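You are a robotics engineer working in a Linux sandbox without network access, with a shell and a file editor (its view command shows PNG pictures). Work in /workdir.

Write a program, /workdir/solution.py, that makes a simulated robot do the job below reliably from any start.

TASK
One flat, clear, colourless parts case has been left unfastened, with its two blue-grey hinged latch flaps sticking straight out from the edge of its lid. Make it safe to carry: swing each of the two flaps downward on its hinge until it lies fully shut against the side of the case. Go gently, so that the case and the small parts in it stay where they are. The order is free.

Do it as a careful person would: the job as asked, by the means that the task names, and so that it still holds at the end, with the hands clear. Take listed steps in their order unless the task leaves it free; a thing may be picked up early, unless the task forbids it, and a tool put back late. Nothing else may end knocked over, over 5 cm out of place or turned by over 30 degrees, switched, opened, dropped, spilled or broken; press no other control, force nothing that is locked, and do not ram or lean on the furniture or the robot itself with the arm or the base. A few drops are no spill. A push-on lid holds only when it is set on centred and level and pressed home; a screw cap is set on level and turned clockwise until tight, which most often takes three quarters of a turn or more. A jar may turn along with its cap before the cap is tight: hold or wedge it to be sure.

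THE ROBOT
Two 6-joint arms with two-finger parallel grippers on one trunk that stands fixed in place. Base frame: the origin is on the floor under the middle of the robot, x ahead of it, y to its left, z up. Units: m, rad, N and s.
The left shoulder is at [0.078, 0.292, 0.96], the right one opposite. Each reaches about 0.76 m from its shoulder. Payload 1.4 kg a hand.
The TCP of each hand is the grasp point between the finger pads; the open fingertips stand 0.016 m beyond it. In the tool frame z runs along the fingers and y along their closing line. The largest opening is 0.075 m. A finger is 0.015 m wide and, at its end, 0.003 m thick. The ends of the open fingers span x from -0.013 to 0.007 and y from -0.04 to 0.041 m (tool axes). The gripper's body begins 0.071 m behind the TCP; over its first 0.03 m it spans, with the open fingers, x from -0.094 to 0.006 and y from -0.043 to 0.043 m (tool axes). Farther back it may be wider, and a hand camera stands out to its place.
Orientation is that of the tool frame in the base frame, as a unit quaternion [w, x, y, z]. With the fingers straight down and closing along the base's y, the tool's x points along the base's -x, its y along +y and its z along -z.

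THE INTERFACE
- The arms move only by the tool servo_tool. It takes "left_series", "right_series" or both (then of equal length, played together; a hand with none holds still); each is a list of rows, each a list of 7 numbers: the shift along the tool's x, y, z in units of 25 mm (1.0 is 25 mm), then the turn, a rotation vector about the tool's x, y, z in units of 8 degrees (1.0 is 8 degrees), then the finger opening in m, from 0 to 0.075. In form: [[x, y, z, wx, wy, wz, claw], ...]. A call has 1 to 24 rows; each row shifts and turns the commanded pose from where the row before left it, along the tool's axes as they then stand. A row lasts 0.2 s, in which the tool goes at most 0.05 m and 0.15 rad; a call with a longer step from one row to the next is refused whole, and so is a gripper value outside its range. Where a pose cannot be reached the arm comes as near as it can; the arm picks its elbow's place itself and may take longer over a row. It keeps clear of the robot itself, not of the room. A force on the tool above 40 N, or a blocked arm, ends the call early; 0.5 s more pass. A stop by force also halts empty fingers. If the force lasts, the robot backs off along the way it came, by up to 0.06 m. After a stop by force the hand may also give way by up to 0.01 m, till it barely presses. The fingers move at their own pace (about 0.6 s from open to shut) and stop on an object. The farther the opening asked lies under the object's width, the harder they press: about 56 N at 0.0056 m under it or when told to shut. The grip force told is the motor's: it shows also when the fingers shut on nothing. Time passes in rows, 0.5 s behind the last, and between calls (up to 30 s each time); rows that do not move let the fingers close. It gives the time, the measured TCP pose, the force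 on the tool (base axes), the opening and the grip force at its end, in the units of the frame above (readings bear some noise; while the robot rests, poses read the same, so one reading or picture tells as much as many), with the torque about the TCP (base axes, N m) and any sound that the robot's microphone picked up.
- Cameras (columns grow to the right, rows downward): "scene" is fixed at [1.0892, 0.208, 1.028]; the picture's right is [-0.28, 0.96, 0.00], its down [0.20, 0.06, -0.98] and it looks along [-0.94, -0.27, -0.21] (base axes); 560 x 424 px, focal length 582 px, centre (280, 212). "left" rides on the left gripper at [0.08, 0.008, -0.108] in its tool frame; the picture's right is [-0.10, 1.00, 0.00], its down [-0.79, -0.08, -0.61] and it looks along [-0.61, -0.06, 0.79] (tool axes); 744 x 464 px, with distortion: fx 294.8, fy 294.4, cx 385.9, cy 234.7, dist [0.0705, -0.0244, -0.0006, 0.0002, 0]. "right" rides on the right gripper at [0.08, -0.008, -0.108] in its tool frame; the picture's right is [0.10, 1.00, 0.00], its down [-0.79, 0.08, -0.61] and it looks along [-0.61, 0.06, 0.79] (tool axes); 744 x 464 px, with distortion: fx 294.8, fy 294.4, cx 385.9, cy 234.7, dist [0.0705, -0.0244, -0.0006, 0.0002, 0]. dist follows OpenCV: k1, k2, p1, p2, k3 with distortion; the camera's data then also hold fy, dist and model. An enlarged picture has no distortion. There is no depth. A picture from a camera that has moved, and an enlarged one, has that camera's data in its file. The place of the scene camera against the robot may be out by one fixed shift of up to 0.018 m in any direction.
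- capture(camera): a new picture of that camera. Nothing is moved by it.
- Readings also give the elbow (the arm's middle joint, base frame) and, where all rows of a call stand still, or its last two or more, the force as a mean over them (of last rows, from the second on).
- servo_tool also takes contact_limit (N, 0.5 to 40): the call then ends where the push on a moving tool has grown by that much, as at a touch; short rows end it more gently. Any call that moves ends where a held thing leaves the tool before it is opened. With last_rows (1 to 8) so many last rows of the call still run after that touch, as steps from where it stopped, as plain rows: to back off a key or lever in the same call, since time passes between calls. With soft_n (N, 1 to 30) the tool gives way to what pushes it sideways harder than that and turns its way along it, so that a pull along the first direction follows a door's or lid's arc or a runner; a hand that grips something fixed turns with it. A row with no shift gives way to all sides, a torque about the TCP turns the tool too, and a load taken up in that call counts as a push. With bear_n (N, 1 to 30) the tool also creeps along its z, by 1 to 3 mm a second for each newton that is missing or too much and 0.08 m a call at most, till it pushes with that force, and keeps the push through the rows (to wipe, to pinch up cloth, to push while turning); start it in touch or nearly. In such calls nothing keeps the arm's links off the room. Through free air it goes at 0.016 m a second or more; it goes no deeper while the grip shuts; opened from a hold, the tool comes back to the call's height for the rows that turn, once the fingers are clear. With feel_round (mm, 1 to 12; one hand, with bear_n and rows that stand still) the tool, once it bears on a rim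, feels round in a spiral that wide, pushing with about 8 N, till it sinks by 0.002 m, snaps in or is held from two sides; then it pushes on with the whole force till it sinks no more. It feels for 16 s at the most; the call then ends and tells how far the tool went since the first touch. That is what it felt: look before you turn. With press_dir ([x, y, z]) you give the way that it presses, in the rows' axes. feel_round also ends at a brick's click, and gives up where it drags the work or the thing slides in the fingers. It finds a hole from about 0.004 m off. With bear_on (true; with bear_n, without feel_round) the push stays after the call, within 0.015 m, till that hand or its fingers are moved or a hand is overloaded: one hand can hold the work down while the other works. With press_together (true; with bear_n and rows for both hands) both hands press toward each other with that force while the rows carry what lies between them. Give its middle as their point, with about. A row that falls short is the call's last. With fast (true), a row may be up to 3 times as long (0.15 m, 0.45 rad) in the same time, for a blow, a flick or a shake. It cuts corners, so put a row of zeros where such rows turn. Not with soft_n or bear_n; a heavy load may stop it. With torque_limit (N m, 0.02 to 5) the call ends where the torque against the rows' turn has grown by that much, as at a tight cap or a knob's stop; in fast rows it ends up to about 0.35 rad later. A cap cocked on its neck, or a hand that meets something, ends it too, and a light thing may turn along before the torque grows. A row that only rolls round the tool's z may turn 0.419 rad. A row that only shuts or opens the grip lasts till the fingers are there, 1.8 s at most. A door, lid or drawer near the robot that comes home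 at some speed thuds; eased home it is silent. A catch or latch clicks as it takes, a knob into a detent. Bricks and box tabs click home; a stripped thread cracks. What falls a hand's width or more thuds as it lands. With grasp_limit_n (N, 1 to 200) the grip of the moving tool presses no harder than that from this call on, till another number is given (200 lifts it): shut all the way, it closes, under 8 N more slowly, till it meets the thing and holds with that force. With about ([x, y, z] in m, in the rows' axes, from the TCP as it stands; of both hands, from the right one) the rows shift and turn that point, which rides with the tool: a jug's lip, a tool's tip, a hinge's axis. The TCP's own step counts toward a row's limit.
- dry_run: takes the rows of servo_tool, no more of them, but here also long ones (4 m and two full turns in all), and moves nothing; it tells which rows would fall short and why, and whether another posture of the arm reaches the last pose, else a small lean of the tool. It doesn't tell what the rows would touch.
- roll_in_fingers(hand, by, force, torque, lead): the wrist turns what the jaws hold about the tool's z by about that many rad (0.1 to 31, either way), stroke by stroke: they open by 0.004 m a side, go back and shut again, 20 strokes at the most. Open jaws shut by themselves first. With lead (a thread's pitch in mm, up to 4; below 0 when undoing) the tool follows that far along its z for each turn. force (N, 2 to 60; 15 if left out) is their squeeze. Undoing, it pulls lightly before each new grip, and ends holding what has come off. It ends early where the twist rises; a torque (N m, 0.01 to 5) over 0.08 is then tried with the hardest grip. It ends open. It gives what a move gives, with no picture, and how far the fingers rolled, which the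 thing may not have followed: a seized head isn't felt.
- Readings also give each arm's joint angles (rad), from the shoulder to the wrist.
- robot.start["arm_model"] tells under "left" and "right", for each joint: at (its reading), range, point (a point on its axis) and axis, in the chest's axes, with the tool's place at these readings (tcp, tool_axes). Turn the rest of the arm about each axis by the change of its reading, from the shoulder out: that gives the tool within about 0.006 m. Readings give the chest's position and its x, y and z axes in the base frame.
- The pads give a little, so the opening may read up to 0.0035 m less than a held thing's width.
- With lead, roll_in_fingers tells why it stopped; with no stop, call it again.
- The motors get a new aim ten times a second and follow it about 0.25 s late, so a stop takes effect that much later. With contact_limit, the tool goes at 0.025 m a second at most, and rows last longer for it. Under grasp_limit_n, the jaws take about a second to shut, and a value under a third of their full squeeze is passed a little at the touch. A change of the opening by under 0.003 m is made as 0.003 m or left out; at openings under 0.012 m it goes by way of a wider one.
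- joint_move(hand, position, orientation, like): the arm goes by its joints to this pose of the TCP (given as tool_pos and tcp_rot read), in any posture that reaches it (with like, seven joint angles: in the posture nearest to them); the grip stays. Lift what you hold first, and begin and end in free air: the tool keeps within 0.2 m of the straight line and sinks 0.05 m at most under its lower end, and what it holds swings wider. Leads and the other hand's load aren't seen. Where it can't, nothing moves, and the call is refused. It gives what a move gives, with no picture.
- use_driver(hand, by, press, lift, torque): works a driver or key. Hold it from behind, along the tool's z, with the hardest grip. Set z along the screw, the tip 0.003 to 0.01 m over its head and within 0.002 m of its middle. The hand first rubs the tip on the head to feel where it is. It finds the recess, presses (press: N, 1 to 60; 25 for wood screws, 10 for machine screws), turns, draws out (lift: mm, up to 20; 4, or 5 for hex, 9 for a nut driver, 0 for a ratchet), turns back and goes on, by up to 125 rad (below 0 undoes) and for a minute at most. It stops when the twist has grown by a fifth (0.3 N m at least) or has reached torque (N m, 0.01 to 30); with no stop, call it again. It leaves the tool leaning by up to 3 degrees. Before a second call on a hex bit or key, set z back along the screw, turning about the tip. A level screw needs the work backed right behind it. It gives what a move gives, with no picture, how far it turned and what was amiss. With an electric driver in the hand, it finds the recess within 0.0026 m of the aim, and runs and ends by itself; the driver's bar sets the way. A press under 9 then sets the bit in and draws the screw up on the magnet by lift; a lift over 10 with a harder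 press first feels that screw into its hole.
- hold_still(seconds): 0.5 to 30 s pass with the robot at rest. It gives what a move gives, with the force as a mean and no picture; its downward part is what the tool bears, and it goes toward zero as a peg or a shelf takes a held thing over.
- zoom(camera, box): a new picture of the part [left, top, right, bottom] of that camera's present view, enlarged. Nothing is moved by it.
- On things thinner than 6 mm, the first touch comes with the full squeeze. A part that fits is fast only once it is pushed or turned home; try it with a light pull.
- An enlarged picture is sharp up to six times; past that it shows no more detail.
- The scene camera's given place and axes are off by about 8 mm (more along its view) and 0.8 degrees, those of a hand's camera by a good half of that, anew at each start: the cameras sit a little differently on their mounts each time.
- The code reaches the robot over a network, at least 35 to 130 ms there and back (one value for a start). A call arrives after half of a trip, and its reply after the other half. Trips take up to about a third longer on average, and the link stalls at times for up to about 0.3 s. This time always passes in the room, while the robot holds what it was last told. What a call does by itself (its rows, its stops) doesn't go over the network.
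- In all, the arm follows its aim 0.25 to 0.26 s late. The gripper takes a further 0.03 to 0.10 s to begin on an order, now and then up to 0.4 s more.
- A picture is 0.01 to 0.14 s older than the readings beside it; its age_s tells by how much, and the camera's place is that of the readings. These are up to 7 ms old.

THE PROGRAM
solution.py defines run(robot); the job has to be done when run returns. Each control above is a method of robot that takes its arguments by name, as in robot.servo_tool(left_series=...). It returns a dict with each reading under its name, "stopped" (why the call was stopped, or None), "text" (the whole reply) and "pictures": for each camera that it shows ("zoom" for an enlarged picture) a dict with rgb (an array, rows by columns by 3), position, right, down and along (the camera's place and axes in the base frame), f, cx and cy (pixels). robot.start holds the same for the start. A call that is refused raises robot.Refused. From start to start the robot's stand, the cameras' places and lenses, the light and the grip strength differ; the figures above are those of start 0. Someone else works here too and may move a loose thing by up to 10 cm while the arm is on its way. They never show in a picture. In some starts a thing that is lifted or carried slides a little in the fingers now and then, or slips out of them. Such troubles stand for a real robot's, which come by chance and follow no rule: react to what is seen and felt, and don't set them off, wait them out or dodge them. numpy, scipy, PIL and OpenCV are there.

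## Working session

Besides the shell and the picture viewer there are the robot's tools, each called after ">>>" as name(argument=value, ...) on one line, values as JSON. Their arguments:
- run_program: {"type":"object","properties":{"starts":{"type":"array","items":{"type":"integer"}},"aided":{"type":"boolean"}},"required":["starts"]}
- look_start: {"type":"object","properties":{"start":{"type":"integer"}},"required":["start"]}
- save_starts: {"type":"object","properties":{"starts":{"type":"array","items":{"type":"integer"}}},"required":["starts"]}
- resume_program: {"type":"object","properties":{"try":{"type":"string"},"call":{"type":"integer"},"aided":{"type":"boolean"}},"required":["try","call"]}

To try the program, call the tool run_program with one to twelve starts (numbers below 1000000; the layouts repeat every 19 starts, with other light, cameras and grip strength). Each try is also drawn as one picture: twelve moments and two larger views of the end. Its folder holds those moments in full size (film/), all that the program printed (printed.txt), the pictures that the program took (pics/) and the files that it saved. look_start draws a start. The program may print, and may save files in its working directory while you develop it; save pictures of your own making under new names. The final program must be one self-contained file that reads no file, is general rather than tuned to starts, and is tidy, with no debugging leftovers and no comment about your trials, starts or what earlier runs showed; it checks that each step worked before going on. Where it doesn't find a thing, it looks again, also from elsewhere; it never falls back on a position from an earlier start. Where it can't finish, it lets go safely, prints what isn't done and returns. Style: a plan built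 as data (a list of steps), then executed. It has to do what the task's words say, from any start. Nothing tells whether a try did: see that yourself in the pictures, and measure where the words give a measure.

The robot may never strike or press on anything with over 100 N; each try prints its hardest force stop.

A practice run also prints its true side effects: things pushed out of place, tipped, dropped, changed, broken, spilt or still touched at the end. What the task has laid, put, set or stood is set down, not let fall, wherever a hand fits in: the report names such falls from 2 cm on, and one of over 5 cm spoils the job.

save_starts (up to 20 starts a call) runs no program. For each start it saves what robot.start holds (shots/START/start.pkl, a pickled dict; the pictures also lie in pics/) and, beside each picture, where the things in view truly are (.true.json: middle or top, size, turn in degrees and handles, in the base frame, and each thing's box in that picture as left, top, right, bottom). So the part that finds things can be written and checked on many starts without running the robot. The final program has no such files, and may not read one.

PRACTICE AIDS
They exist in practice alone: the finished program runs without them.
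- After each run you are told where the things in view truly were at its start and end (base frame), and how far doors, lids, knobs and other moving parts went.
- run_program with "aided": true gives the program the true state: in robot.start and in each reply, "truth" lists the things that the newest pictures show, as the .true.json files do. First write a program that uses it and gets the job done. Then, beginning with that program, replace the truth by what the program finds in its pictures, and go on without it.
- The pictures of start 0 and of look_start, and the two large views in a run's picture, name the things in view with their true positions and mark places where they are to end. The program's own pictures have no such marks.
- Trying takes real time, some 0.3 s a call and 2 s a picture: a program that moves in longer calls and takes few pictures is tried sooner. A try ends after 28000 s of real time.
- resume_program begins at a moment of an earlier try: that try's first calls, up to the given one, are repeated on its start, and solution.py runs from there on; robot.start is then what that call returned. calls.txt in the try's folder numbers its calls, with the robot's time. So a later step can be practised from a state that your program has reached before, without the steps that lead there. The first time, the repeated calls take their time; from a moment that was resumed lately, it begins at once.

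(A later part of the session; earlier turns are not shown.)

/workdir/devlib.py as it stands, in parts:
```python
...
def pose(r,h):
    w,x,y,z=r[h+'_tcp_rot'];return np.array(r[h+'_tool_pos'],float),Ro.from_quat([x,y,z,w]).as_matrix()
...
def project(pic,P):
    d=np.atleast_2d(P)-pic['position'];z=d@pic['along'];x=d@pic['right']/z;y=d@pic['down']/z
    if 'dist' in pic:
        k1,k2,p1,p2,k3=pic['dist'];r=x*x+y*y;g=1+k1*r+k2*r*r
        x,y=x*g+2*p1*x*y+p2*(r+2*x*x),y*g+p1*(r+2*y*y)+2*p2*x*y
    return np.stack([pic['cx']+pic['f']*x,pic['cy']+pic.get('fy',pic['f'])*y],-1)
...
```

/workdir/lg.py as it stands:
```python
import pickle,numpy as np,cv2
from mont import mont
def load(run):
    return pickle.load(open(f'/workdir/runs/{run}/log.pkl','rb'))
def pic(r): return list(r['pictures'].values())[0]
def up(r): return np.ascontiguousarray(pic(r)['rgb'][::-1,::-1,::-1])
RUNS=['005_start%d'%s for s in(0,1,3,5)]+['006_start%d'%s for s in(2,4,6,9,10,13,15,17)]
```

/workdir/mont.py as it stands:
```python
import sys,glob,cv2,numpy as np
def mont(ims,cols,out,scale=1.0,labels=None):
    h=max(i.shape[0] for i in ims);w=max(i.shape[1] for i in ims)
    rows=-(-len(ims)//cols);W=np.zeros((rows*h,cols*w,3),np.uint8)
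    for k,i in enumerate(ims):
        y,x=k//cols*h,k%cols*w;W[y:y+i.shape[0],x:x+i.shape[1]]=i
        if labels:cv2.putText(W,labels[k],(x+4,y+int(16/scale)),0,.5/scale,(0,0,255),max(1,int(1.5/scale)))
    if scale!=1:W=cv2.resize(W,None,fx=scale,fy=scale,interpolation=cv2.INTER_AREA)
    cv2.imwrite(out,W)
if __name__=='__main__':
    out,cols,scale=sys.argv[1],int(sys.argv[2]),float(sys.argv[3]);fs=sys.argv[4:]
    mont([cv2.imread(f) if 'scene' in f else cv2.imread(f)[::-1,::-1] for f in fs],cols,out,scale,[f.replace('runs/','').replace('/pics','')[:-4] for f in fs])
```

View /workdir/pics/m.png

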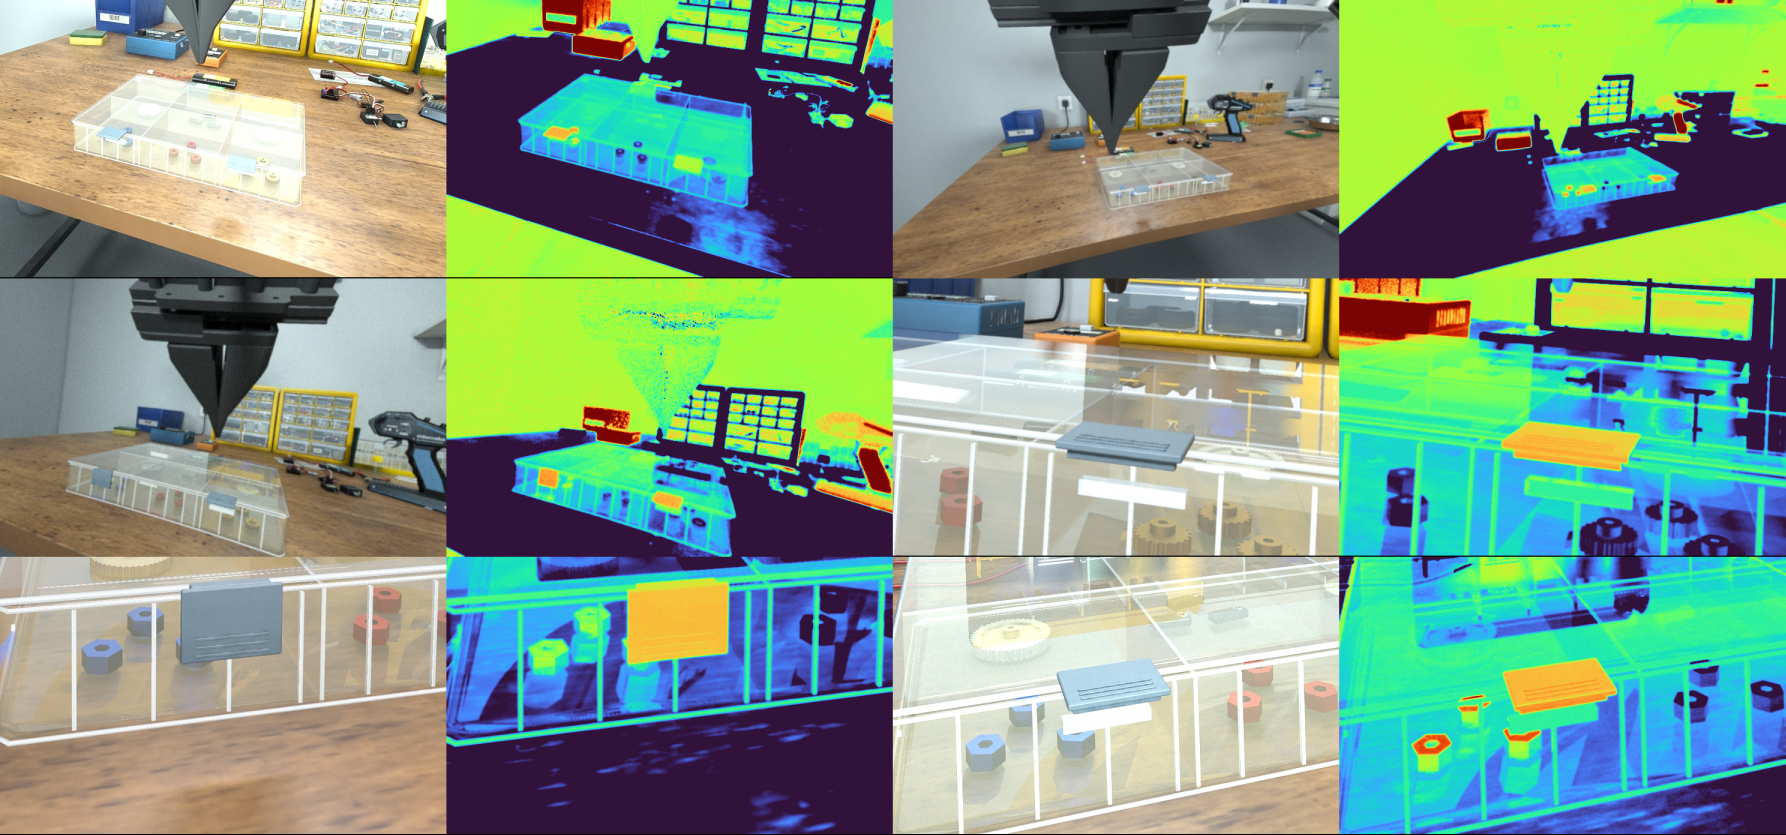

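View /workdir/pics/m2.png

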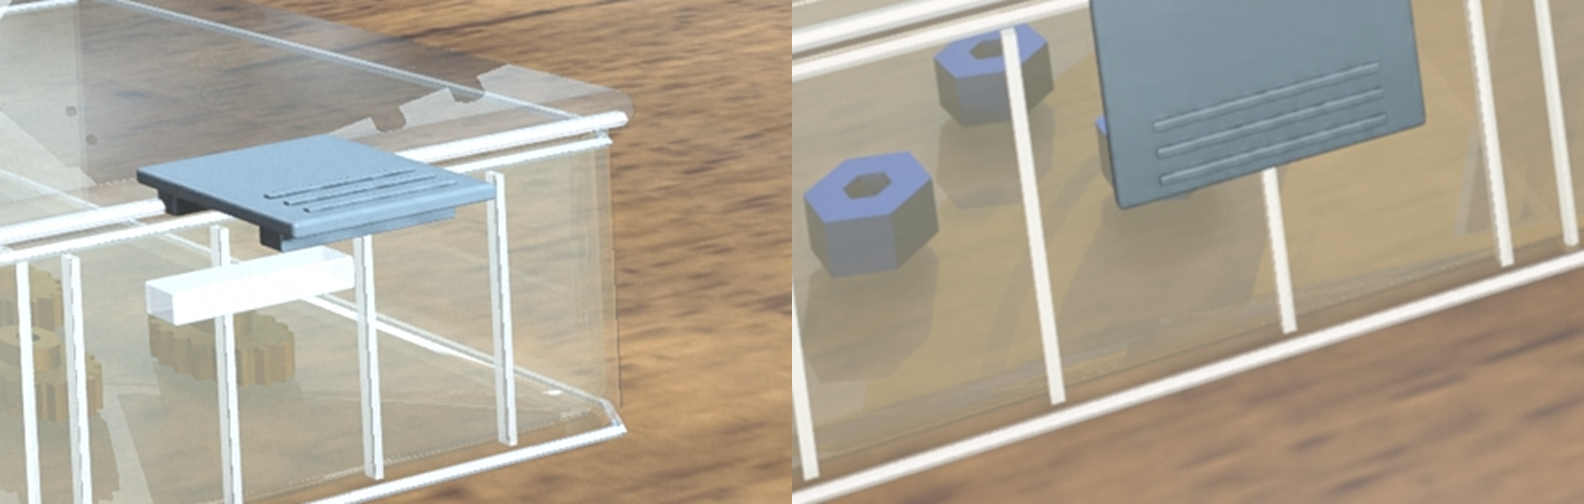

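```bash
cd /workdir; cat > vis.py <<'E'
import itertools
import cv2
import numpy as np
from scipy.ndimage import map_coordinates
from scipy.optimize import least_squares
from scipy.spatial.transform import Rotation

FLAP_Y = np.array([0.0805, -0.0805])
FLAP_BOXES = [(-0.0051, -0.0029, 0.015, -0.0225, 0.0015),
              (-0.003, 0.000, 0.0128, -0.0215, -0.0195),
              (-0.003, 0.001, 0.012, -0.001, 0.001)]
RIB_X, RIB_PITCH = 0.0015, 0.023
FOOT_X, FOOT_Z = 0.001, -0.042
TILT_SPREAD = np.radians(4)


def turn(vector):
    return Rotation.from_rotvec(vector).as_matrix()


class Picture:
    def __init__(self, data):
        self.rgb = data["rgb"].astype(np.float32)
        self.eye = np.array(data["position"], float)
        self.axes = np.array([data["right"], data["down"], data["along"]], float)
        self.f = data["f"]
        self.K = np.array([[self.f, 0, data["cx"]], [0, data.get("fy", self.f), data["cy"]], [0, 0, 1]])
        self.dist = np.array(data.get("dist", np.zeros(5)), float)
        self.size = np.array(self.rgb.shape[1::-1])
        log = np.log(cv2.GaussianBlur(self.rgb, (0, 0), 0.7) + 12)
        cyan, violet = log[..., 1] - log[..., 0], log[..., 2] - log[..., 1]
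        self.blue = cyan + violet - 2.5 * np.maximum(violet - np.maximum(cyan, 0), 0)
        self.white = log[..., 2]

    def pixels(self, points):
        local = (np.atleast_2d(points) - self.eye) @ self.axes.T
        xy = local[:, :2] / np.maximum(local[:, 2:], 0.02)
        r2 = np.minimum((xy ** 2).sum(1, keepdims=True), 2.5)
        xy = xy * (1 + self.dist[0] * r2 + self.dist[1] * r2 ** 2)
        return xy * self.K.diagonal()[:2] + self.K[:2, 2] - 0.5

    def ray(self, pixel):
        xy = cv2.undistortPoints(np.array([[pixel]], float) + 0.5, self.K, self.dist)[0, 0]
        return np.append(xy, 1) @ self.axes

    def holds(self, pixels, margin=2):
        return np.all((pixels > margin) & (pixels < self.size - 1 - margin), axis=-1)


class Case:
    """state: hinge middle x, y, z; tilt x, y; yaw; the two flap angles."""

    def __init__(self, state):
        self.state = np.array(state, float)
        self.origin, self.angles = self.state[:3], self.state[6:]
        self.axes = turn([*self.state[3:5], 0]) @ turn([0, 0, self.state[5]])

    def place(self, points, part=None):
        points = np.asarray(points, float)
        if part is not None:
            points = points @ turn([0, self.angles[part], 0]).T + [0, FLAP_Y[part], 0]
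        return points @ self.axes.T + self.origin


def box_corners(box):
    x0, x1, half, z0, z1 = box
    return np.array(list(itertools.product((x0, x1), (-half, half), (z0, z1))))


def flap_hull(picture, case, flap):
    corners = np.vstack([box_corners(b) for b in FLAP_BOXES[:2]])
    return cv2.convexHull(picture.pixels(case.place(corners, flap)).astype(np.float32))


def blue_patches(picture, most=10):
    blue, found = picture.blue, []
    for level in np.arange(0.0, 0.45, 0.035):
        mask = cv2.morphologyEx((blue > level).astype(np.uint8), cv2.MORPH_OPEN, np.ones((3, 3), np.uint8))
        for contour in cv2.findContours(mask, cv2.RETR_LIST, cv2.CHAIN_APPROX_SIMPLE)[0]:
            area = cv2.contourArea(contour, True)
            if area > -30 or -area < 0.75 * cv2.contourArea(cv2.convexHull(contour)):
                continue
            moments = cv2.moments(contour)
            centre = np.array([moments["m10"], moments["m01"]]) / moments["m00"]
            length = max(cv2.minAreaRect(contour)[1]) + 1
            point = picture.eye + picture.ray(centre) * picture.f * 0.032 / length
            if not (0.4 < point[0] < 1.05 and 0.66 < point[2] < 0.9):
                continue
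            contrast = patch_contrast(picture, contour, length)
            if contrast > 0.04:
                found.append(dict(centre=centre, area=-area + cv2.arcLength(contour, True) / 2,
                                  length=length, point=point, contrast=contrast))
    kept = []
    for patch in sorted(found, key=lambda p: -p["contrast"]):
        if all(np.linalg.norm(patch["centre"] - k["centre"]) > 0.4 * k["length"] for k in kept):
            kept.append(patch)
    return kept[:most]


def patch_contrast(picture, contour, length):
    contour = np.round(contour).astype(np.int32)
    pad = max(3, int(0.12 * length))
    x, y, w, h = cv2.boundingRect(contour)
    x0, y0 = max(x - pad, 0), max(y - pad, 0)
    window = picture.blue[y0:max(y + h + pad, 0), x0:max(x + w + pad, 0)]
    if window.size == 0:
        return 0.0
    inside = cv2.fillPoly(np.zeros(window.shape, np.uint8), [contour - [x0, y0]], 1) > 0
    gap = cv2.distanceTransform((~inside).astype(np.uint8), cv2.DIST_L2, 3)
    ring = (gap > 1) & (gap <= pad)
    if inside.sum() < 10 or ring.sum() < 10:
        return 0.0
    return float(np.percentile(window[inside], 30) - np.percentile(window[ring], 70))


def case_from_patches(picture, left, right, angles):
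    along = left["point"] - right["point"]
    guess = [*(left["point"] + right["point"]) / 2, 0, 0, np.arctan2(-along[0], along[1])]

    def misfit(pose):
        case, out = Case([*pose, *angles]), list(pose[3:5] / TILT_SPREAD)
        for flap, patch in enumerate((left, right)):
            hull = flap_hull(picture, case, flap)
            centre = picture.pixels(case.place(box_corners(FLAP_BOXES[0]).mean(0), flap))[0]
            out += list((centre - patch["centre"]) / (0.03 * patch["length"]))
            out.append(np.log((cv2.contourArea(hull) + 1) / patch["area"]) / 0.15)
            out.append(np.log((max(cv2.minAreaRect(hull)[1]) + 1) / patch["length"]) / 0.08)
        return out

    fit = least_squares(misfit, guess, diff_step=None, x_scale=[.01, .01, .01, .05, .05, .05], max_nfev=15,
                        jac=lambda p: slopes(misfit, p))
    return Case([*fit.x, *angles]), fit.cost


def slopes(function, point, step=3e-4):
    base = np.array(function(point))
    return np.array([(np.array(function(point + d)) - base) / step for d in np.eye(len(point)) * step]).T


def outline_samples(picture, case, flap):
    corners = [box_corners(b) for b in FLAP_BOXES]
    flat = [picture.pixels(case.place(c, flap)).astype(np.float32) for c in corners]
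    hulls = [cv2.convexHull(f) for f in flat]
    points, normals, tags = [], [], []
    for k, (solid, pixels) in enumerate(zip(corners, flat)):
        order = cv2.convexHull(pixels, returnPoints=False)[:, 0]
        for a, b in zip(order, np.roll(order, -1)):
            count = int(np.linalg.norm(solid[a] - solid[b]) / 0.002)
            edge = pixels[b] - pixels[a]
            if count < 4 or np.linalg.norm(edge) < 4:
                continue
            normal = np.array([edge[1], -edge[0]]) / np.linalg.norm(edge)
            normal *= np.sign(normal @ (pixels[a] - pixels.mean(0)))
            for t in np.linspace(0.1, 0.9, count):
                spot = tuple(map(float, pixels[a] + t * edge))
                if all(cv2.pointPolygonTest(h, spot, False) < 0 for j, h in enumerate(hulls) if j != k):
                    points.append(solid[a] + t * (solid[b] - solid[a]))
                    normals.append(normal)
                    tags.append((k, a, b, t))
    return np.reshape(points, (-1, 3)), np.reshape(normals, (-1, 2)), tags


def line_points():
    ribs = [(RIB_X, RIB_PITCH * (k + 0.5), z) for k in range(-6, 6) for z in np.linspace(-0.037, -0.01, 7)]
    foot = [(FOOT_X, y, FOOT_Z) for y in np.linspace(-0.135, 0.135, 40)]
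    return np.array(ribs + foot), np.array([(0, 0, 1)] * len(ribs) + [(0, 1, 0)] * len(foot))


def line_samples(picture, case):
    points, ways = line_points()
    pixels = picture.pixels(case.place(points))
    along = picture.pixels(case.place(points + 0.001 * ways)) - pixels
    normals = along[:, ::-1] * [1, -1] / (np.linalg.norm(along, axis=1, keepdims=True) + 1e-9)
    hulls = [flap_hull(picture, case, flap) for flap in (0, 1)]
    free = [all(cv2.pointPolygonTest(h, tuple(map(float, p)), True) < -3 for h in hulls) for p in pixels]
    free = np.array(free) & ~((abs(abs(points[:, 1]) - FLAP_Y[0]) < 0.016) & (points[:, 2] > -0.022))
    return points[free], normals[free], np.flatnonzero(free)


def profiles(image, pixels, normals, offsets):
    tangents = normals[:, ::-1] * [1, -1]
    spots = pixels[:, None] + offsets[..., None] * normals[:, None]
    return np.mean([map_coordinates(image, np.moveaxis((spots + s * tangents[:, None])[..., ::-1], -1, 0),
                                    order=1, mode="nearest") for s in (-1.5, 0, 1.5)], axis=0)


def match(picture, case, part, reach):
    points, normals, tags = line_samples(picture, case) if part is None else outline_samples(picture, case, part)
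    placed = case.place(points, part)
    pixels = picture.pixels(placed)
    per_mm = 0.001 * picture.f / np.maximum((placed - picture.eye) @ picture.axes[2], 0.05)[:, None]
    steps = np.linspace(-1, 1, 41)
    offsets = steps * np.maximum(reach * per_mm, 2)
    if part is None:
        side = np.maximum(1.1 * per_mm, 2)
        at = lambda shift: profiles(picture.white, pixels, normals, offsets + shift * side)
        response = (at(-0.3) + at(0) + at(0.3)) / 3 - 0.25 * (at(-1) + at(1)) - 0.5 * np.maximum(at(-1), at(1))
    else:
        side = np.maximum(0.3 * per_mm, 1)
        at = lambda shift: profiles(picture.blue, pixels, normals, offsets + shift * side)
        response = 0.5 * (np.minimum(at(-1), at(-2)) + at(-1)) - at(1)
    best = np.argmax(response * (1 - 0.3 * steps ** 2), axis=1)
    rows = np.arange(len(points))
    seen = picture.holds(pixels)
    good = seen & (response[rows, best] > 0.03) & (best > 0) & (best < len(steps) - 1)
    return dict(part=part, points=points[good], normals=normals[good], seen=int(seen.sum()), total=len(points),
                found=(pixels + offsets[rows, best][:, None] * normals)[good],
                tolerance=np.maximum(0.15 * per_mm[good, 0], 0.5), picture=picture,
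                tags=[t for t, g in zip(tags, good) if g])


def gaps(case, m):
    pixels = m["picture"].pixels(case.place(m["points"], m["part"]))
    return ((pixels - m["found"]) * m["normals"]).sum(1) / m["tolerance"]


def refine(pictures, case):
    start = case.angles
    for reach, parts in [(4, (0, 1)), (3, (0, 1)), (4, (0, 1, None)), (3, (0, 1, None)),
                         (1.5, (0, 1, None)), (1, (0, 1, None))]:
        matches = [match(p, case, part, reach) for p in pictures for part in parts]
        hold = 0.15 if len(parts) == 2 else 1.0

        def misfit(state):
            trial = Case(state)
            edges = np.concatenate([gaps(trial, m) for m in matches]) / reach
            soft = np.sign(edges) * np.sqrt(np.log1p(edges ** 2))
            return np.concatenate([soft, state[3:5] / TILT_SPREAD, (state[6:] - start) / hold])

        case = Case(least_squares(misfit, case.state, jac=lambda s: slopes(misfit, s, 1e-6),
                                  x_scale=[.01] * 3 + [.1] * 5, max_nfev=12).x)
    case.support = [sum((abs(gaps(case, m)) < 2).sum() for m in matches if m["part"] == part)
                    / max(sum(m["seen"] for m in matches if m["part"] == part), 20) for part in (0, 1, None)]
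    case.matches = matches
    return case


def find_case(picture, angle_sets):
    guesses = []
    for left, right in itertools.permutations(blue_patches(picture), 2):
        along = left["point"] - right["point"]
        if along[1] < 0.05 or np.linalg.norm(along) > 0.3 or abs(along[2]) > 0.09:
            continue
        guesses += [case_from_patches(picture, left, right, angles) for angles in angle_sets]
    best = None
    for guess, cost in sorted(guesses, key=lambda g: g[1])[:5]:
        if cost < 25:
            case = refine([picture], guess)
            if best is None or sum(case.support) > sum(best.support):
                best = case
            if min(best.support) > 0.75:
                break
    return best
E
cat > t1.py <<'E'
from lg import *
import vis,time,sys
from vis import *
np.set_printoptions(precision=3,suppress=True,linewidth=170)
def draw(P,case,z=1):
    im=cv2.resize(P.rgb[...,::-1].astype(np.uint8),None,fx=z,fy=z,interpolation=cv2.INTER_CUBIC)
    if case is not None:
        for part in(0,1,None):
            pts=(line_samples(P,case) if part is None else outline_samples(P,case,part))[0]
            for p in P.pixels(case.place(pts,part)):
                if abs(p).max()<5000:cv2.circle(im,tuple(np.round((p+.5)*z-.5).astype(int)),1,(0,0,255),-1)
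    return np.ascontiguousarray(im[::-1,::-1])
def truth(r):
    F={t['name'].split()[-2]:t for t in r['truth'] if 'latch' in t['name']}
    return F
if __name__=='__main__':
    out={};A=[]
    for n in RUNS:
        L=dict(load(n));line=n[4:]
        for h in('left','right'):
            for tag in('survey','surveyz','look','ready','after'):
                r=L[tag+' '+h];P=Picture(pic(r));F=truth(r)
                ang=np.radians([F[g]['now'] if g in F else 90 for g in('left','right')])
                t=time.time();c=find_case(P,[ang]);t=time.time()-t
                out[n,tag,h]=c and c.state
                if c is None:line+=f' {tag[:2]}{h[0]}:NONE';continue
                line+=f' {tag[:2]}{h[0]}:'+'/'.join('%d'%(10*s) for s in c.support)
        print(line,round(t,1),flush=True)
    pickle.dump(out,open('fits.pkl','wb'))
E
time python3 t1.py
```

```text
start0 sul:10/9/10 sul:10/7/9 lol:6/9/0 rel:8/5/9 afl:4/9/1 sur:9/10/10 sur:8/8/10 lor:6/6/1 rer:7/1/3 afr:5/10/10 0.9
start1 sul:9/10/10 sul:7/8/9 lol:9/5/1 rel:9/2/2 afl:8/5/2 sur:9/10/10 sur:8/8/9 lor:7/4/1 rer:5/6/2 afr:9/3/1 0.8
start3 sul:9/9/10 sul:7/8/10 lol:8/4/1 rel:8/6/4 afl:6/6/0 sur:9/10/10 sur:8/8/10 lor:6/7/2 rer:7/2/3 afr:7/7/3 0.9
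start5 sul:10/9/10 sul:7/8/9 lol:6/5/3 rel:7/4/2 afl:6/6/1 sur:8/10/10 sur:8/8/10 lor:5/5/2 rer:3/5/2 afr:7/5/1 0.6
start2 sul:9/9/10 sul:8/8/9 lol:8/5/1 rel:7/7/1 afl:6/7/2 sur:9/10/10 sur:8/9/9 lor:3/8/2 rer:3/4/3 afr:6/7/2 0.9
start4 sul:10/8/10 sul:9/8/9 lol:8/8/9 rel:8/6/9 afl:10/8/9 sur:8/9/10 sur:5/8/1 lor:8/5/1 rer:7/9/1 afr:5/10/10 1.0
start6 sul:9/9/10 sul:8/8/10 lol:5/6/0 rel:6/4/4 afl:6/9/1 sur:9/10/10 sur:8/10/10 lor:6/3/2 rer:5/5/2 afr:5/10/10 1.0
start9 sul:9/9/10 sul:7/8/9 lol:8/6/1 rel:6/5/0 afl:6/5/0 sur:8/10/10 sur:7/8/9 lor:4/5/1 rer:2/5/4 afr:5/10/10 1.0
start10 sul:10/9/10 sul:8/8/10 lol:7/9/1 rel:5/7/1 afl:6/4/2 sur:9/10/10 sur:7/10/9 lor:2/8/2 rer:7/5/2 afr:5/10/10 0.5
start13 sul:10/9/10 sul:9/8/10 lol:7/7/1 rel:7/4/2 afl:7/4/1 sur:10/10/10 sur:7/10/10 lor:6/6/0 rer:6/4/1 afr:5/10/10 0.9
start15 sul:10/9/10 sul:8/8/10 lol:7/5/0 rel:5/4/2 afl:10/8/9 sur:9/10/10 sur:8/10/10 lor:5/8/1 rer:5/3/1 afr:5/7/1 0.8
start17 sul:9/9/10 sul:8/7/10 lol:6/7/2 rel:5/6/1 afl:9/7/10 sur:9/10/10 sur:8/9/9 lor:5/5/1 rer:5/3/1 afr:5/9/0 0.8
real	1m4.930s
user	1m4.960s
sys	0m0.359s
```

```bash
cd /workdir; cat > ba.py <<'E'
from t1 import *
from scipy.sparse import lil_matrix
fits=pickle.load(open('fits.pkl','rb'))
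def setg(g):
    vis.FLAP_BOXES[:]=[tuple(g[0:5]),tuple(g[5:10]),tuple(g[10:15])];vis.RIB_X,vis.RIB_PITCH,vis.FOOT_X,vis.FOOT_Z=g[15:19]
g=np.array([*np.ravel(vis.FLAP_BOXES),vis.RIB_X,vis.RIB_PITCH,vis.FOOT_X,vis.FOOT_Z]);g0=g.copy()
views=[]
for n in RUNS[::2]+RUNS[5:6]:
    L=dict(load(n))
    for h in('left','right'):
        for tag,ks in(('surveyz',['surveyz']),('look',['look','look_left','look_right']),('ready',['ready','ready_left','ready_right']),('after',['after','after_'+h])):
            F=truth(L[tag+' '+h]);ang=np.radians([F[k]['now'] if k in F else 90 for k in('left','right')])
            views.append(dict(n=(n,tag,h),P=[Picture(pic(L[k+' '+h])) for k in ks],s=fits[n,tag,h],ang=ang))
def pts(m):
    if m['part'] is None:return line_points()[0][np.array(m['tags'],int)]
    if not m['tags']:return np.zeros((0,3))
    C=np.array([box_corners(b) for b in vis.FLAP_BOXES]);T=np.array(m['tags']);k,a,b=T[:,:3].astype(int).T
    return C[k,a]+T[:,3:]*(C[k,b]-C[k,a])
for it in range(5):
    use=[]
    for v in views:
        c=refine(v['P'],Case([*v['s'][:6],*v['ang']]))
        if c.support[2]<.6:
            c2=find_case(v['P'][0],[v['ang']])
            if c2 is not None:c=refine(v['P'],c2)
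        v['s']=c.state;v['c']=c
        if c.support[2]>.6:use.append(v)
    print(it,len(use),len(views),np.mean([v['c'].support for v in use],0))
    for gn in range(4):
        H=np.diag(np.full(19,1/.002**2));b=-(g-g0)/.002**2
        # the middle of the plate is known: 4 mm out, 10.4 mm down
        for i,j,val in((0,1,-.004),(3,4,-.0104)):
            a=np.zeros(19);a[[i,j]]=.5/.0003;H+=np.outer(a,a);b-=a*(a@g-val/.0003)
        back=[]
        for v in use:
            def f(x):
                setg(x[6:]);c=Case([*x[:6],*v['ang']])
                return np.concatenate([gaps(c,{**m,'points':pts(m)}) for m in v['c'].matches if len(m['points'])])
            x=np.r_[v['s'][:6],g];r=f(x);J=slopes(f,x,1e-6);w=1/(1+(r/1.5)**2);A=J.T@(J*w[:,None]);e=-J.T@(w*r)
            K=np.linalg.inv(A[:6,:6]);H+=A[6:,6:]-A[6:,:6]@K@A[:6,6:];b+=e[6:]-A[6:,:6]@K@e[:6];back.append((K,A[:6,6:],e[:6]))
        d=np.linalg.solve(H,b);g=g+d;setg(g)
        for v,(K,B,e) in zip(use,back):v['s'][:6]+=K@(e-B@d)
    print(np.round(g*1e3,2),flush=True)
A=[draw(P,v['c']) for v in views[1:4] for P in v['P'][1:]]+[draw(views[5]['P'][1],views[5]['c'])]
mont(A,3,'pics/m.png',.75)
E
time python3 ba.py
```

```text
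0 22 56 [0.77  0.848 0.988]
[ -4.74  -3.3   14.84 -20.19   0.9   -3.    -0.48  12.69 -17.58 -19.5   -3.     0.47  12.12  -1.89   1.03   2.79  22.79   1.63 -41.41]
1 22 56 [0.967 0.941 0.996]
[ -4.53  -3.38  14.84 -20.17   1.58  -3.    -0.32  12.66 -21.5  -16.88  -3.     0.49  12.19  -1.41   1.1    3.05  22.78   2.2  -41.64]
2 22 56 [0.899 0.858 0.996]
[ -5.16  -4.16  14.85 -19.31   0.65  -8.12  -0.99  12.45 -17.98 -19.5   -3.    -0.18  12.18  -2.55   1.64   2.35  22.77   1.6  -41.08]
3 23 56 [0.879 0.891 0.98 ]
[ -5.28  -4.24  14.83 -19.26   0.72  -8.05  -1.21  12.53 -17.32 -17.96  -3.    -0.54  12.18  -2.96   1.91   2.14  22.77   1.8  -41.19]
4 22 56 [0.982 0.965 0.996]
[ -5.07  -3.9   14.82 -20.11   1.26  -8.57  -1.14  12.6  -20.8  -17.59  -3.    -0.45  12.18  -2.32   1.86   2.51  22.77   2.41 -41.57]
real	3m59.362s
user	3m58.434s
sys	0m1.470s
```

View /workdir/pics/m.png

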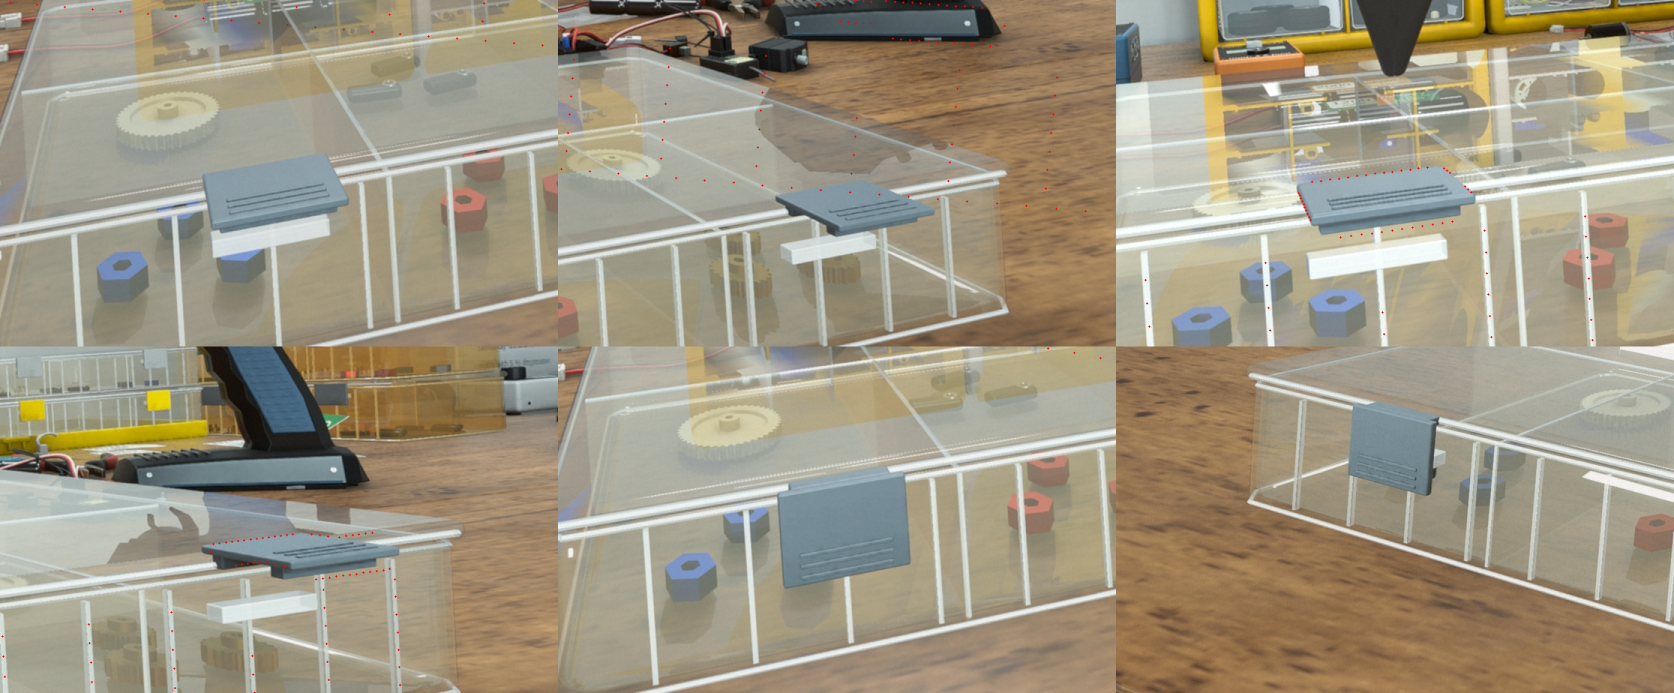

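```bash
cd /workdir; python3 - <<'E'
s=open('vis.py').read()
a=s.index('def blue_patches');b=s.index('def patch_contrast')
s=s[:a]+'''def blue_patches(picture):
    blue, found = picture.blue, []
    for level in np.arange(0.0, 0.45, 0.035):
        mask = cv2.morphologyEx((blue > level).astype(np.uint8), cv2.MORPH_OPEN, np.ones((3, 3), np.uint8))
        for contour in cv2.findContours(mask, cv2.RETR_LIST, cv2.CHAIN_APPROX_SIMPLE)[0]:
            area = -cv2.contourArea(contour, True)
            length = max(cv2.minAreaRect(contour)[1]) + 1
            if area < 30 or area < 0.75 * cv2.contourArea(cv2.convexHull(contour)) \\
                    or not 0.04 < length / picture.f < 0.45:
                continue
            contrast = patch_contrast(picture, contour, length)
            if contrast > 0.04:
                moments = cv2.moments(contour)
                found.append(dict(centre=np.array([moments["m10"], moments["m01"]]) / moments["m00"],
                                  area=area + cv2.arcLength(contour, True) / 2, length=length, contrast=contrast))
    kept = []
    for patch in sorted(found, key=lambda p: -p["contrast"]):
        if all(np.linalg.norm(patch["centre"] - k["centre"]) > 0.15 * k["length"]
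               or abs(np.log(patch["length"] / k["length"])) > 0.2 for k in kept):
            kept.append(patch)
    return kept


def flap_candidates(picture, patches, angle, most=8):
    corners = np.vstack([box_corners(b) for b in FLAP_BOXES[:2]]) - box_corners(FLAP_BOXES[0]).mean(0)
    corners = corners @ turn([0, angle, 0]).T
    out = []
    for patch in patches:
        ray = picture.ray(patch["centre"])
        depth = picture.f * 0.035 / patch["length"]
        hull = cv2.convexHull(picture.pixels(picture.eye + depth * ray + corners).astype(np.float32))
        scale = max(cv2.minAreaRect(hull)[1]) / patch["length"]
        point = picture.eye + depth * scale * ray
        fullness = patch["area"] * scale ** 2 / (cv2.contourArea(hull) + 1)
        if np.all(point > WORK_SPACE[0]) and np.all(point < WORK_SPACE[1]) and 0.55 < fullness < 1.9:
            out.append(dict(patch, point=point))
    return out[:most]


'''+s[b:]
a=s.index('def find_case')
s=s[:a]+'''def find_case(picture, angle_sets):
    patches, guesses = blue_patches(picture), []
    for angles in angle_sets:
        for left, right in itertools.product(*(flap_candidates(picture, patches, a) for a in angles)):
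            along = left["point"] - right["point"]
            if along[1] > 0.07 and 0.1 < np.linalg.norm(along) < 0.25 and abs(along[2]) < 0.07:
                guesses.append(case_from_patches(picture, left, right, angles))
    best = None
    for guess, cost in sorted(guesses, key=lambda g: g[1])[:6]:
        if cost < 25:
            case = refine([picture], guess)
            if best is None or sum(case.support) > sum(best.support):
                best = case
            if min(best.support) > 0.75:
                break
    return best
'''
s=s.replace("TILT_SPREAD =","WORK_SPACE = np.array([[0.45, -0.45, 0.68], [0.92, 0.45, 0.88]])\nTILT_SPREAD =")
a=s.index('FLAP_BOXES =');b=s.index('WORK_SPACE =')
s=s[:a]+'''FLAP_BOXES = [(-0.0049, -0.0031, 0.0148, -0.0212, 0.0012),
              (-0.003, -0.0005, 0.0126, -0.0200, -0.0182),
              (-0.003, 0.0005, 0.0121, -0.0015, 0.001)]
RIB_X, RIB_PITCH = 0.0025, 0.02277
FOOT_X, FOOT_Z = 0.0018, -0.0415
'''+s[b:]
open('vis.py','w').write(s)
s=open('ba.py').read()
s=s.replace("np.full(19,1/.002**2));b=-(g-g0)/.002**2","W);b=-(g-g0)*W").replace("views=[]","W=np.full(19,1/.0002**2);W[[5,10]]=1e14\nviews=[]").replace("range(5)","range(3)")
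open('ba.py','w').write(s)
E
time python3 t1.py; time python3 ba.py
```

```text
start0 sul:10/10/10 sul:10/8/10 lol:10/8/10 rel:9/6/9 afl:10/8/10 sur:10/10/10 sur:NONE lor:8/9/10 rer:6/8/10 afr:7/9/10 0.3
start1 sul:9/9/10 sul:9/8/10 lol:10/8/9 rel:9/8/9 afl:9/4/4 sur:9/10/10 sur:8/10/10 lor:9/9/10 rer:10/0/2 afr:9/10/10 0.2
start3 sul:9/10/10 sul:9/8/10 lol:9/8/9 rel:8/7/9 afl:10/8/9 sur:9/10/10 sur:8/10/10 lor:7/8/10 rer:6/8/9 afr:7/10/10 0.5
start5 sul:10/9/10 sul:9/8/10 lol:9/8/9 rel:9/7/10 afl:10/8/9 sur:9/10/10 sur:8/9/10 lor:8/9/10 rer:6/8/10 afr:7/10/10 0.3
start2 sul:10/10/10 sul:10/9/9 lol:9/8/9 rel:9/6/9 afl:10/8/9 sur:9/10/10 sur:8/10/9 lor:8/9/10 rer:7/9/10 afr:8/10/10 0.3
start4 sul:10/10/10 sul:10/8/10 lol:9/8/9 rel:9/6/9 afl:10/8/9 sur:10/10/10 sur:3/2/0 lor:6/9/10 rer:6/8/9 afr:7/10/10 0.3
start6 sul:10/10/10 sul:10/8/10 lol:9/8/9 rel:9/7/9 afl:9/8/9 sur:9/10/10 sur:8/10/10 lor:7/9/10 rer:6/9/10 afr:7/10/10 0.2
start9 sul:9/9/10 sul:10/8/10 lol:9/8/9 rel:9/6/3 afl:10/8/9 sur:9/10/10 sur:8/10/10 lor:7/9/10 rer:6/8/9 afr:6/10/10 0.2
start10 sul:10/9/10 sul:10/8/10 lol:9/8/9 rel:9/7/9 afl:10/8/9 sur:9/10/10 sur:8/10/10 lor:8/10/10 rer:5/9/10 afr:6/10/10 0.4
start13 sul:10/10/10 sul:10/8/10 lol:9/8/9 rel:9/8/9 afl:10/8/9 sur:10/10/10 sur:8/10/10 lor:8/9/10 rer:5/8/10 afr:8/10/10 0.2
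start15 sul:10/10/10 sul:10/9/10 lol:9/8/9 rel:9/7/9 afl:10/8/9 sur:9/10/10 sur:8/10/10 lor:9/9/10 rer:7/8/10 afr:8/10/10 0.3
start17 sul:10/10/10 sul:10/8/10 lol:9/8/10 rel:9/7/10 afl:9/8/9 sur:9/10/10 sur:9/10/10 lor:8/10/10 rer:6/8/10 afr:7/10/10 0.3
real	0m39.625s
user	0m39.661s
sys	0m0.365s
Traceback (most recent call last):
  File "/workdir/ba.py", line 23, in <module>
    c=refine(v['P'],Case([*v['s'][:6],*v['ang']]))
                           ~~~~~~^^^^
TypeError: 'NoneType' object is not subscriptable

real	0m2.754s
user	0m1.772s
sys	0m1.130s
```

View /workdir/pics/m.png

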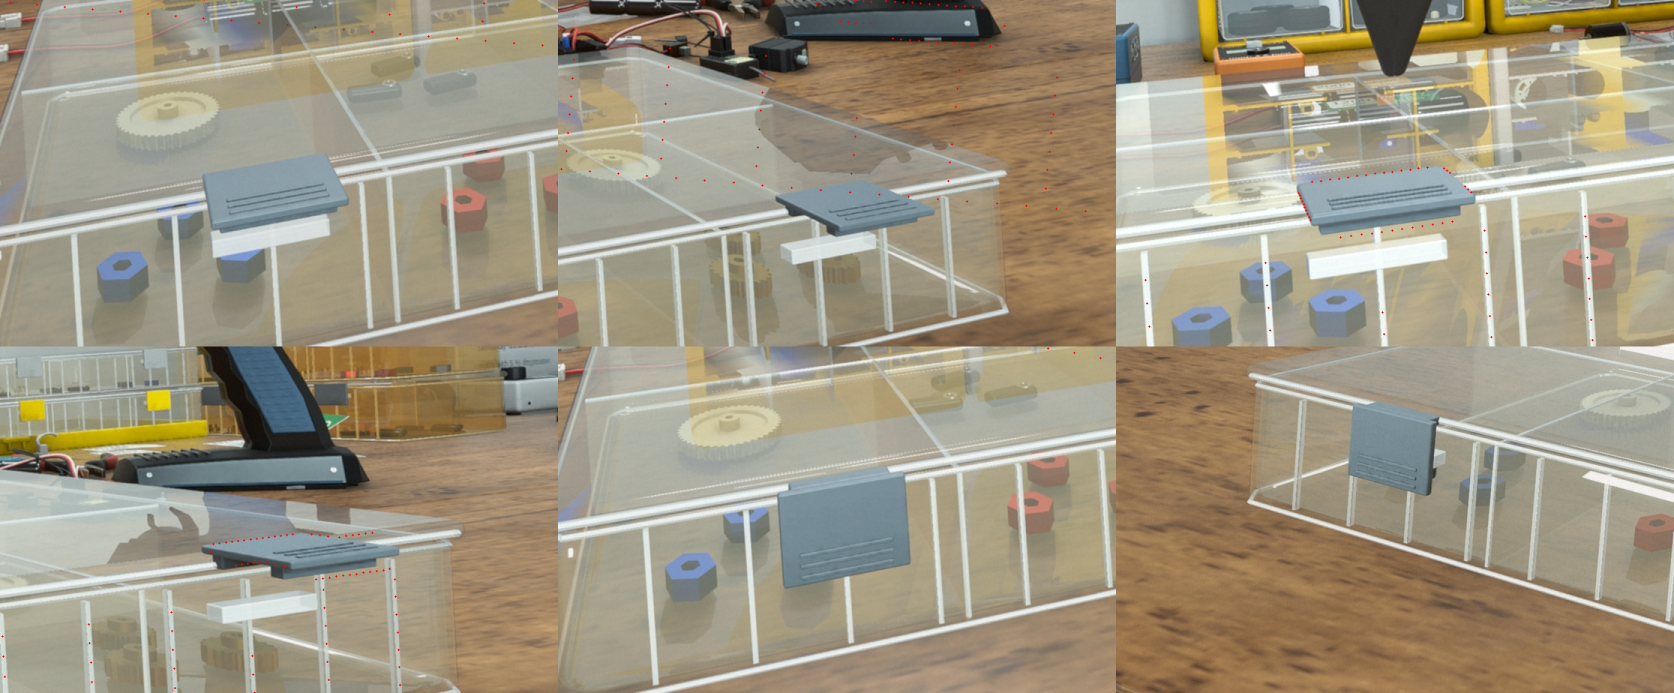

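```bash
cd /workdir; sed -i "s/            views.append(dict/            if fits[n,tag,h] is not None:views.append(dict/" ba.py; sed -i "s/^mont(A,3,'pics\/m.png',.75)/mont([a[110:400,150:620] for a in A],3,'pics\/m.png',1)/" ba.py; time python3 ba.py
```

```text
0 54 55 [0.822 0.844 0.992]
[ -4.63  -3.38  14.84 -20.35   1.15  -3.    -0.44  12.58 -17.37 -18.2   -3.     0.36  12.11  -1.69   1.08   2.73  22.8    1.87 -41.62]
1 54 55 [0.982 0.958 0.991]
[ -4.68  -3.49  14.82 -20.12   1.37  -3.    -0.34  12.58 -20.   -16.77  -3.     0.29  12.1   -1.38   1.24   2.7   22.8    1.8  -41.48]
2 54 55 [0.958 0.876 0.992]
[ -4.6   -3.64  14.87 -20.27   1.14  -3.    -1.32  12.59 -19.55 -18.2   -3.     0.33  12.1   -1.78   1.09   2.75  22.8    3.01 -42.27]
real	0m42.185s
user	0m41.419s
sys	0m0.972s
```

View /workdir/pics/m.png

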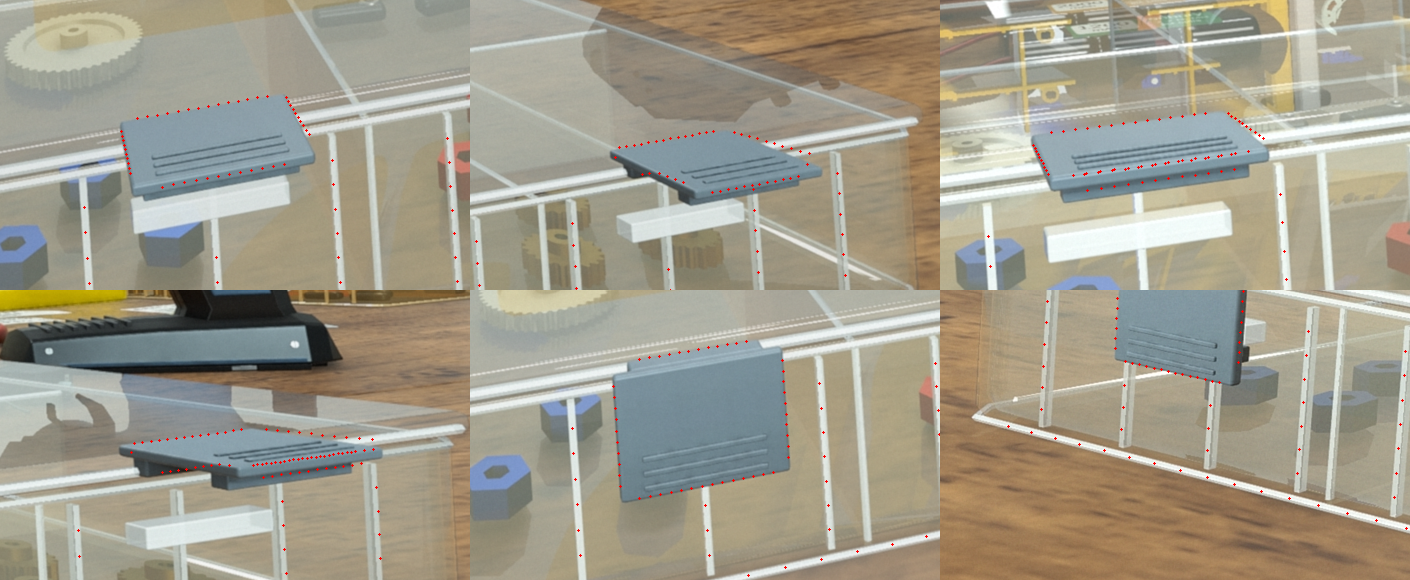

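```bash
cd /workdir; sed -i "s/^def refine(pictures, case):/def refine(pictures, case, free=1.0):/; s/hold = 0.15 if len(parts) == 2 else 1.0/hold = free * (0.15 if len(parts) == 2 else 1.0)/" vis.py; sed -i "s/\*v\['ang'\]\]))$/*v['ang']]),1e-3)/; s/c=refine(v\['P'\],c2)/c=refine(v['P'],Case([*c2.state[:6],*v['ang']]),1e-3)/; s/.0002\*\*2/.0005**2/; s/for it in range(3)/for it in range(4)/" ba.py; grep -n "refine" ba.py; time python3 ba.py
```

```text
23:        c=refine(v['P'],Case([*v['s'][:6],*v['ang']]),1e-3)
26:            if c2 is not None:c=refine(v['P'],Case([*c2.state[:6],*v['ang']]),1e-3)
0 54 55 [0.739 0.722 0.976]
[ -4.55  -3.31  14.84 -20.36   1.65  -3.    -0.36  12.54 -17.41 -18.2   -3.     0.52  12.13  -0.99   1.1    2.81  22.8    1.65 -41.42]
1 54 55 [0.969 0.916 0.989]
[ -4.57  -3.37  14.82 -20.19   1.64  -3.    -0.18  12.52 -20.   -16.52  -3.     0.42  12.12  -1.06   1.18   2.83  22.8    1.68 -41.4 ]
2 54 55 [0.893 0.761 0.976]
[ -4.57  -3.45  14.85 -20.17   1.65  -3.    -1.06  12.6  -19.44 -18.2   -3.     0.46  12.13  -0.91   1.18   2.79  22.8    2.29 -41.78]
3 54 55 [0.979 0.92  0.99 ]
[ -4.69  -3.58  14.84 -20.04   1.55  -3.    -0.38  12.49 -16.79 -18.2   -3.     0.31  12.12  -1.14   1.31   2.69  22.8    1.7  -41.35]
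real	1m2.177s
user	1m1.083s
sys	0m1.096s
```

View /workdir/pics/m.png

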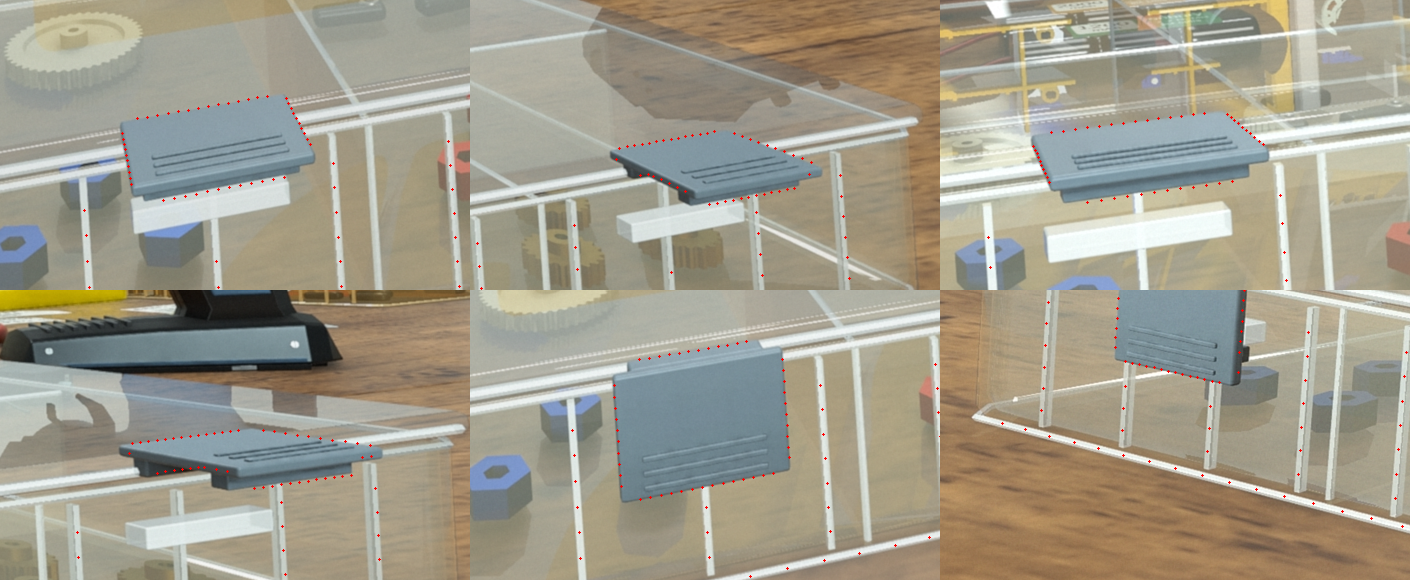

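```bash
cd /workdir; python3 - <<'E'
s=open('vis.py').read()
a=s.index('FLAP_BOXES =');b=s.index('WORK_SPACE =')
s=s[:a]+'''FLAP_BOXES = [(-0.0047, -0.0033, 0.0148, -0.0203, 0.0016),
              (-0.003, -0.0003, 0.0125, -0.0174, -0.0156),
              (-0.003, 0.0005, 0.0121, -0.0010, 0.0011)]
RIB_X, RIB_PITCH = 0.0028, 0.0228
FOOT_X, FOOT_Z = 0.0017, -0.0414
'''+s[b:]
open('vis.py','w').write(s)
E
sed -i "s/for i,j,val in((0,1,-.004),(3,4,-.0104)):/for i,j,val in():/; s/for it in range(4)/for it in range(3)/" ba.py; python3 ba.py
```

```text
0 54 55 [0.98  0.962 0.99 ]
[ -4.56  -3.27  14.8  -20.21   1.65  -3.    -0.14  12.4  -16.4  -15.6   -3.     0.47  12.12  -0.96   1.14   2.88  22.8    1.74 -41.45]
1 54 55 [0.983 0.978 0.992]
[ -4.54  -3.26  14.8  -20.2    1.64  -3.    -0.04  12.38 -16.07 -15.6   -3.     0.5   12.13  -0.84   1.13   2.89  22.8    1.73 -41.46]
2 54 55 [0.983 0.979 0.991]
[ -4.54  -3.24  14.8  -20.21   1.63  -3.    -0.01  12.38 -16.   -15.6   -3.     0.51  12.13  -0.84   1.12   2.89  22.8    1.68 -41.43]
```

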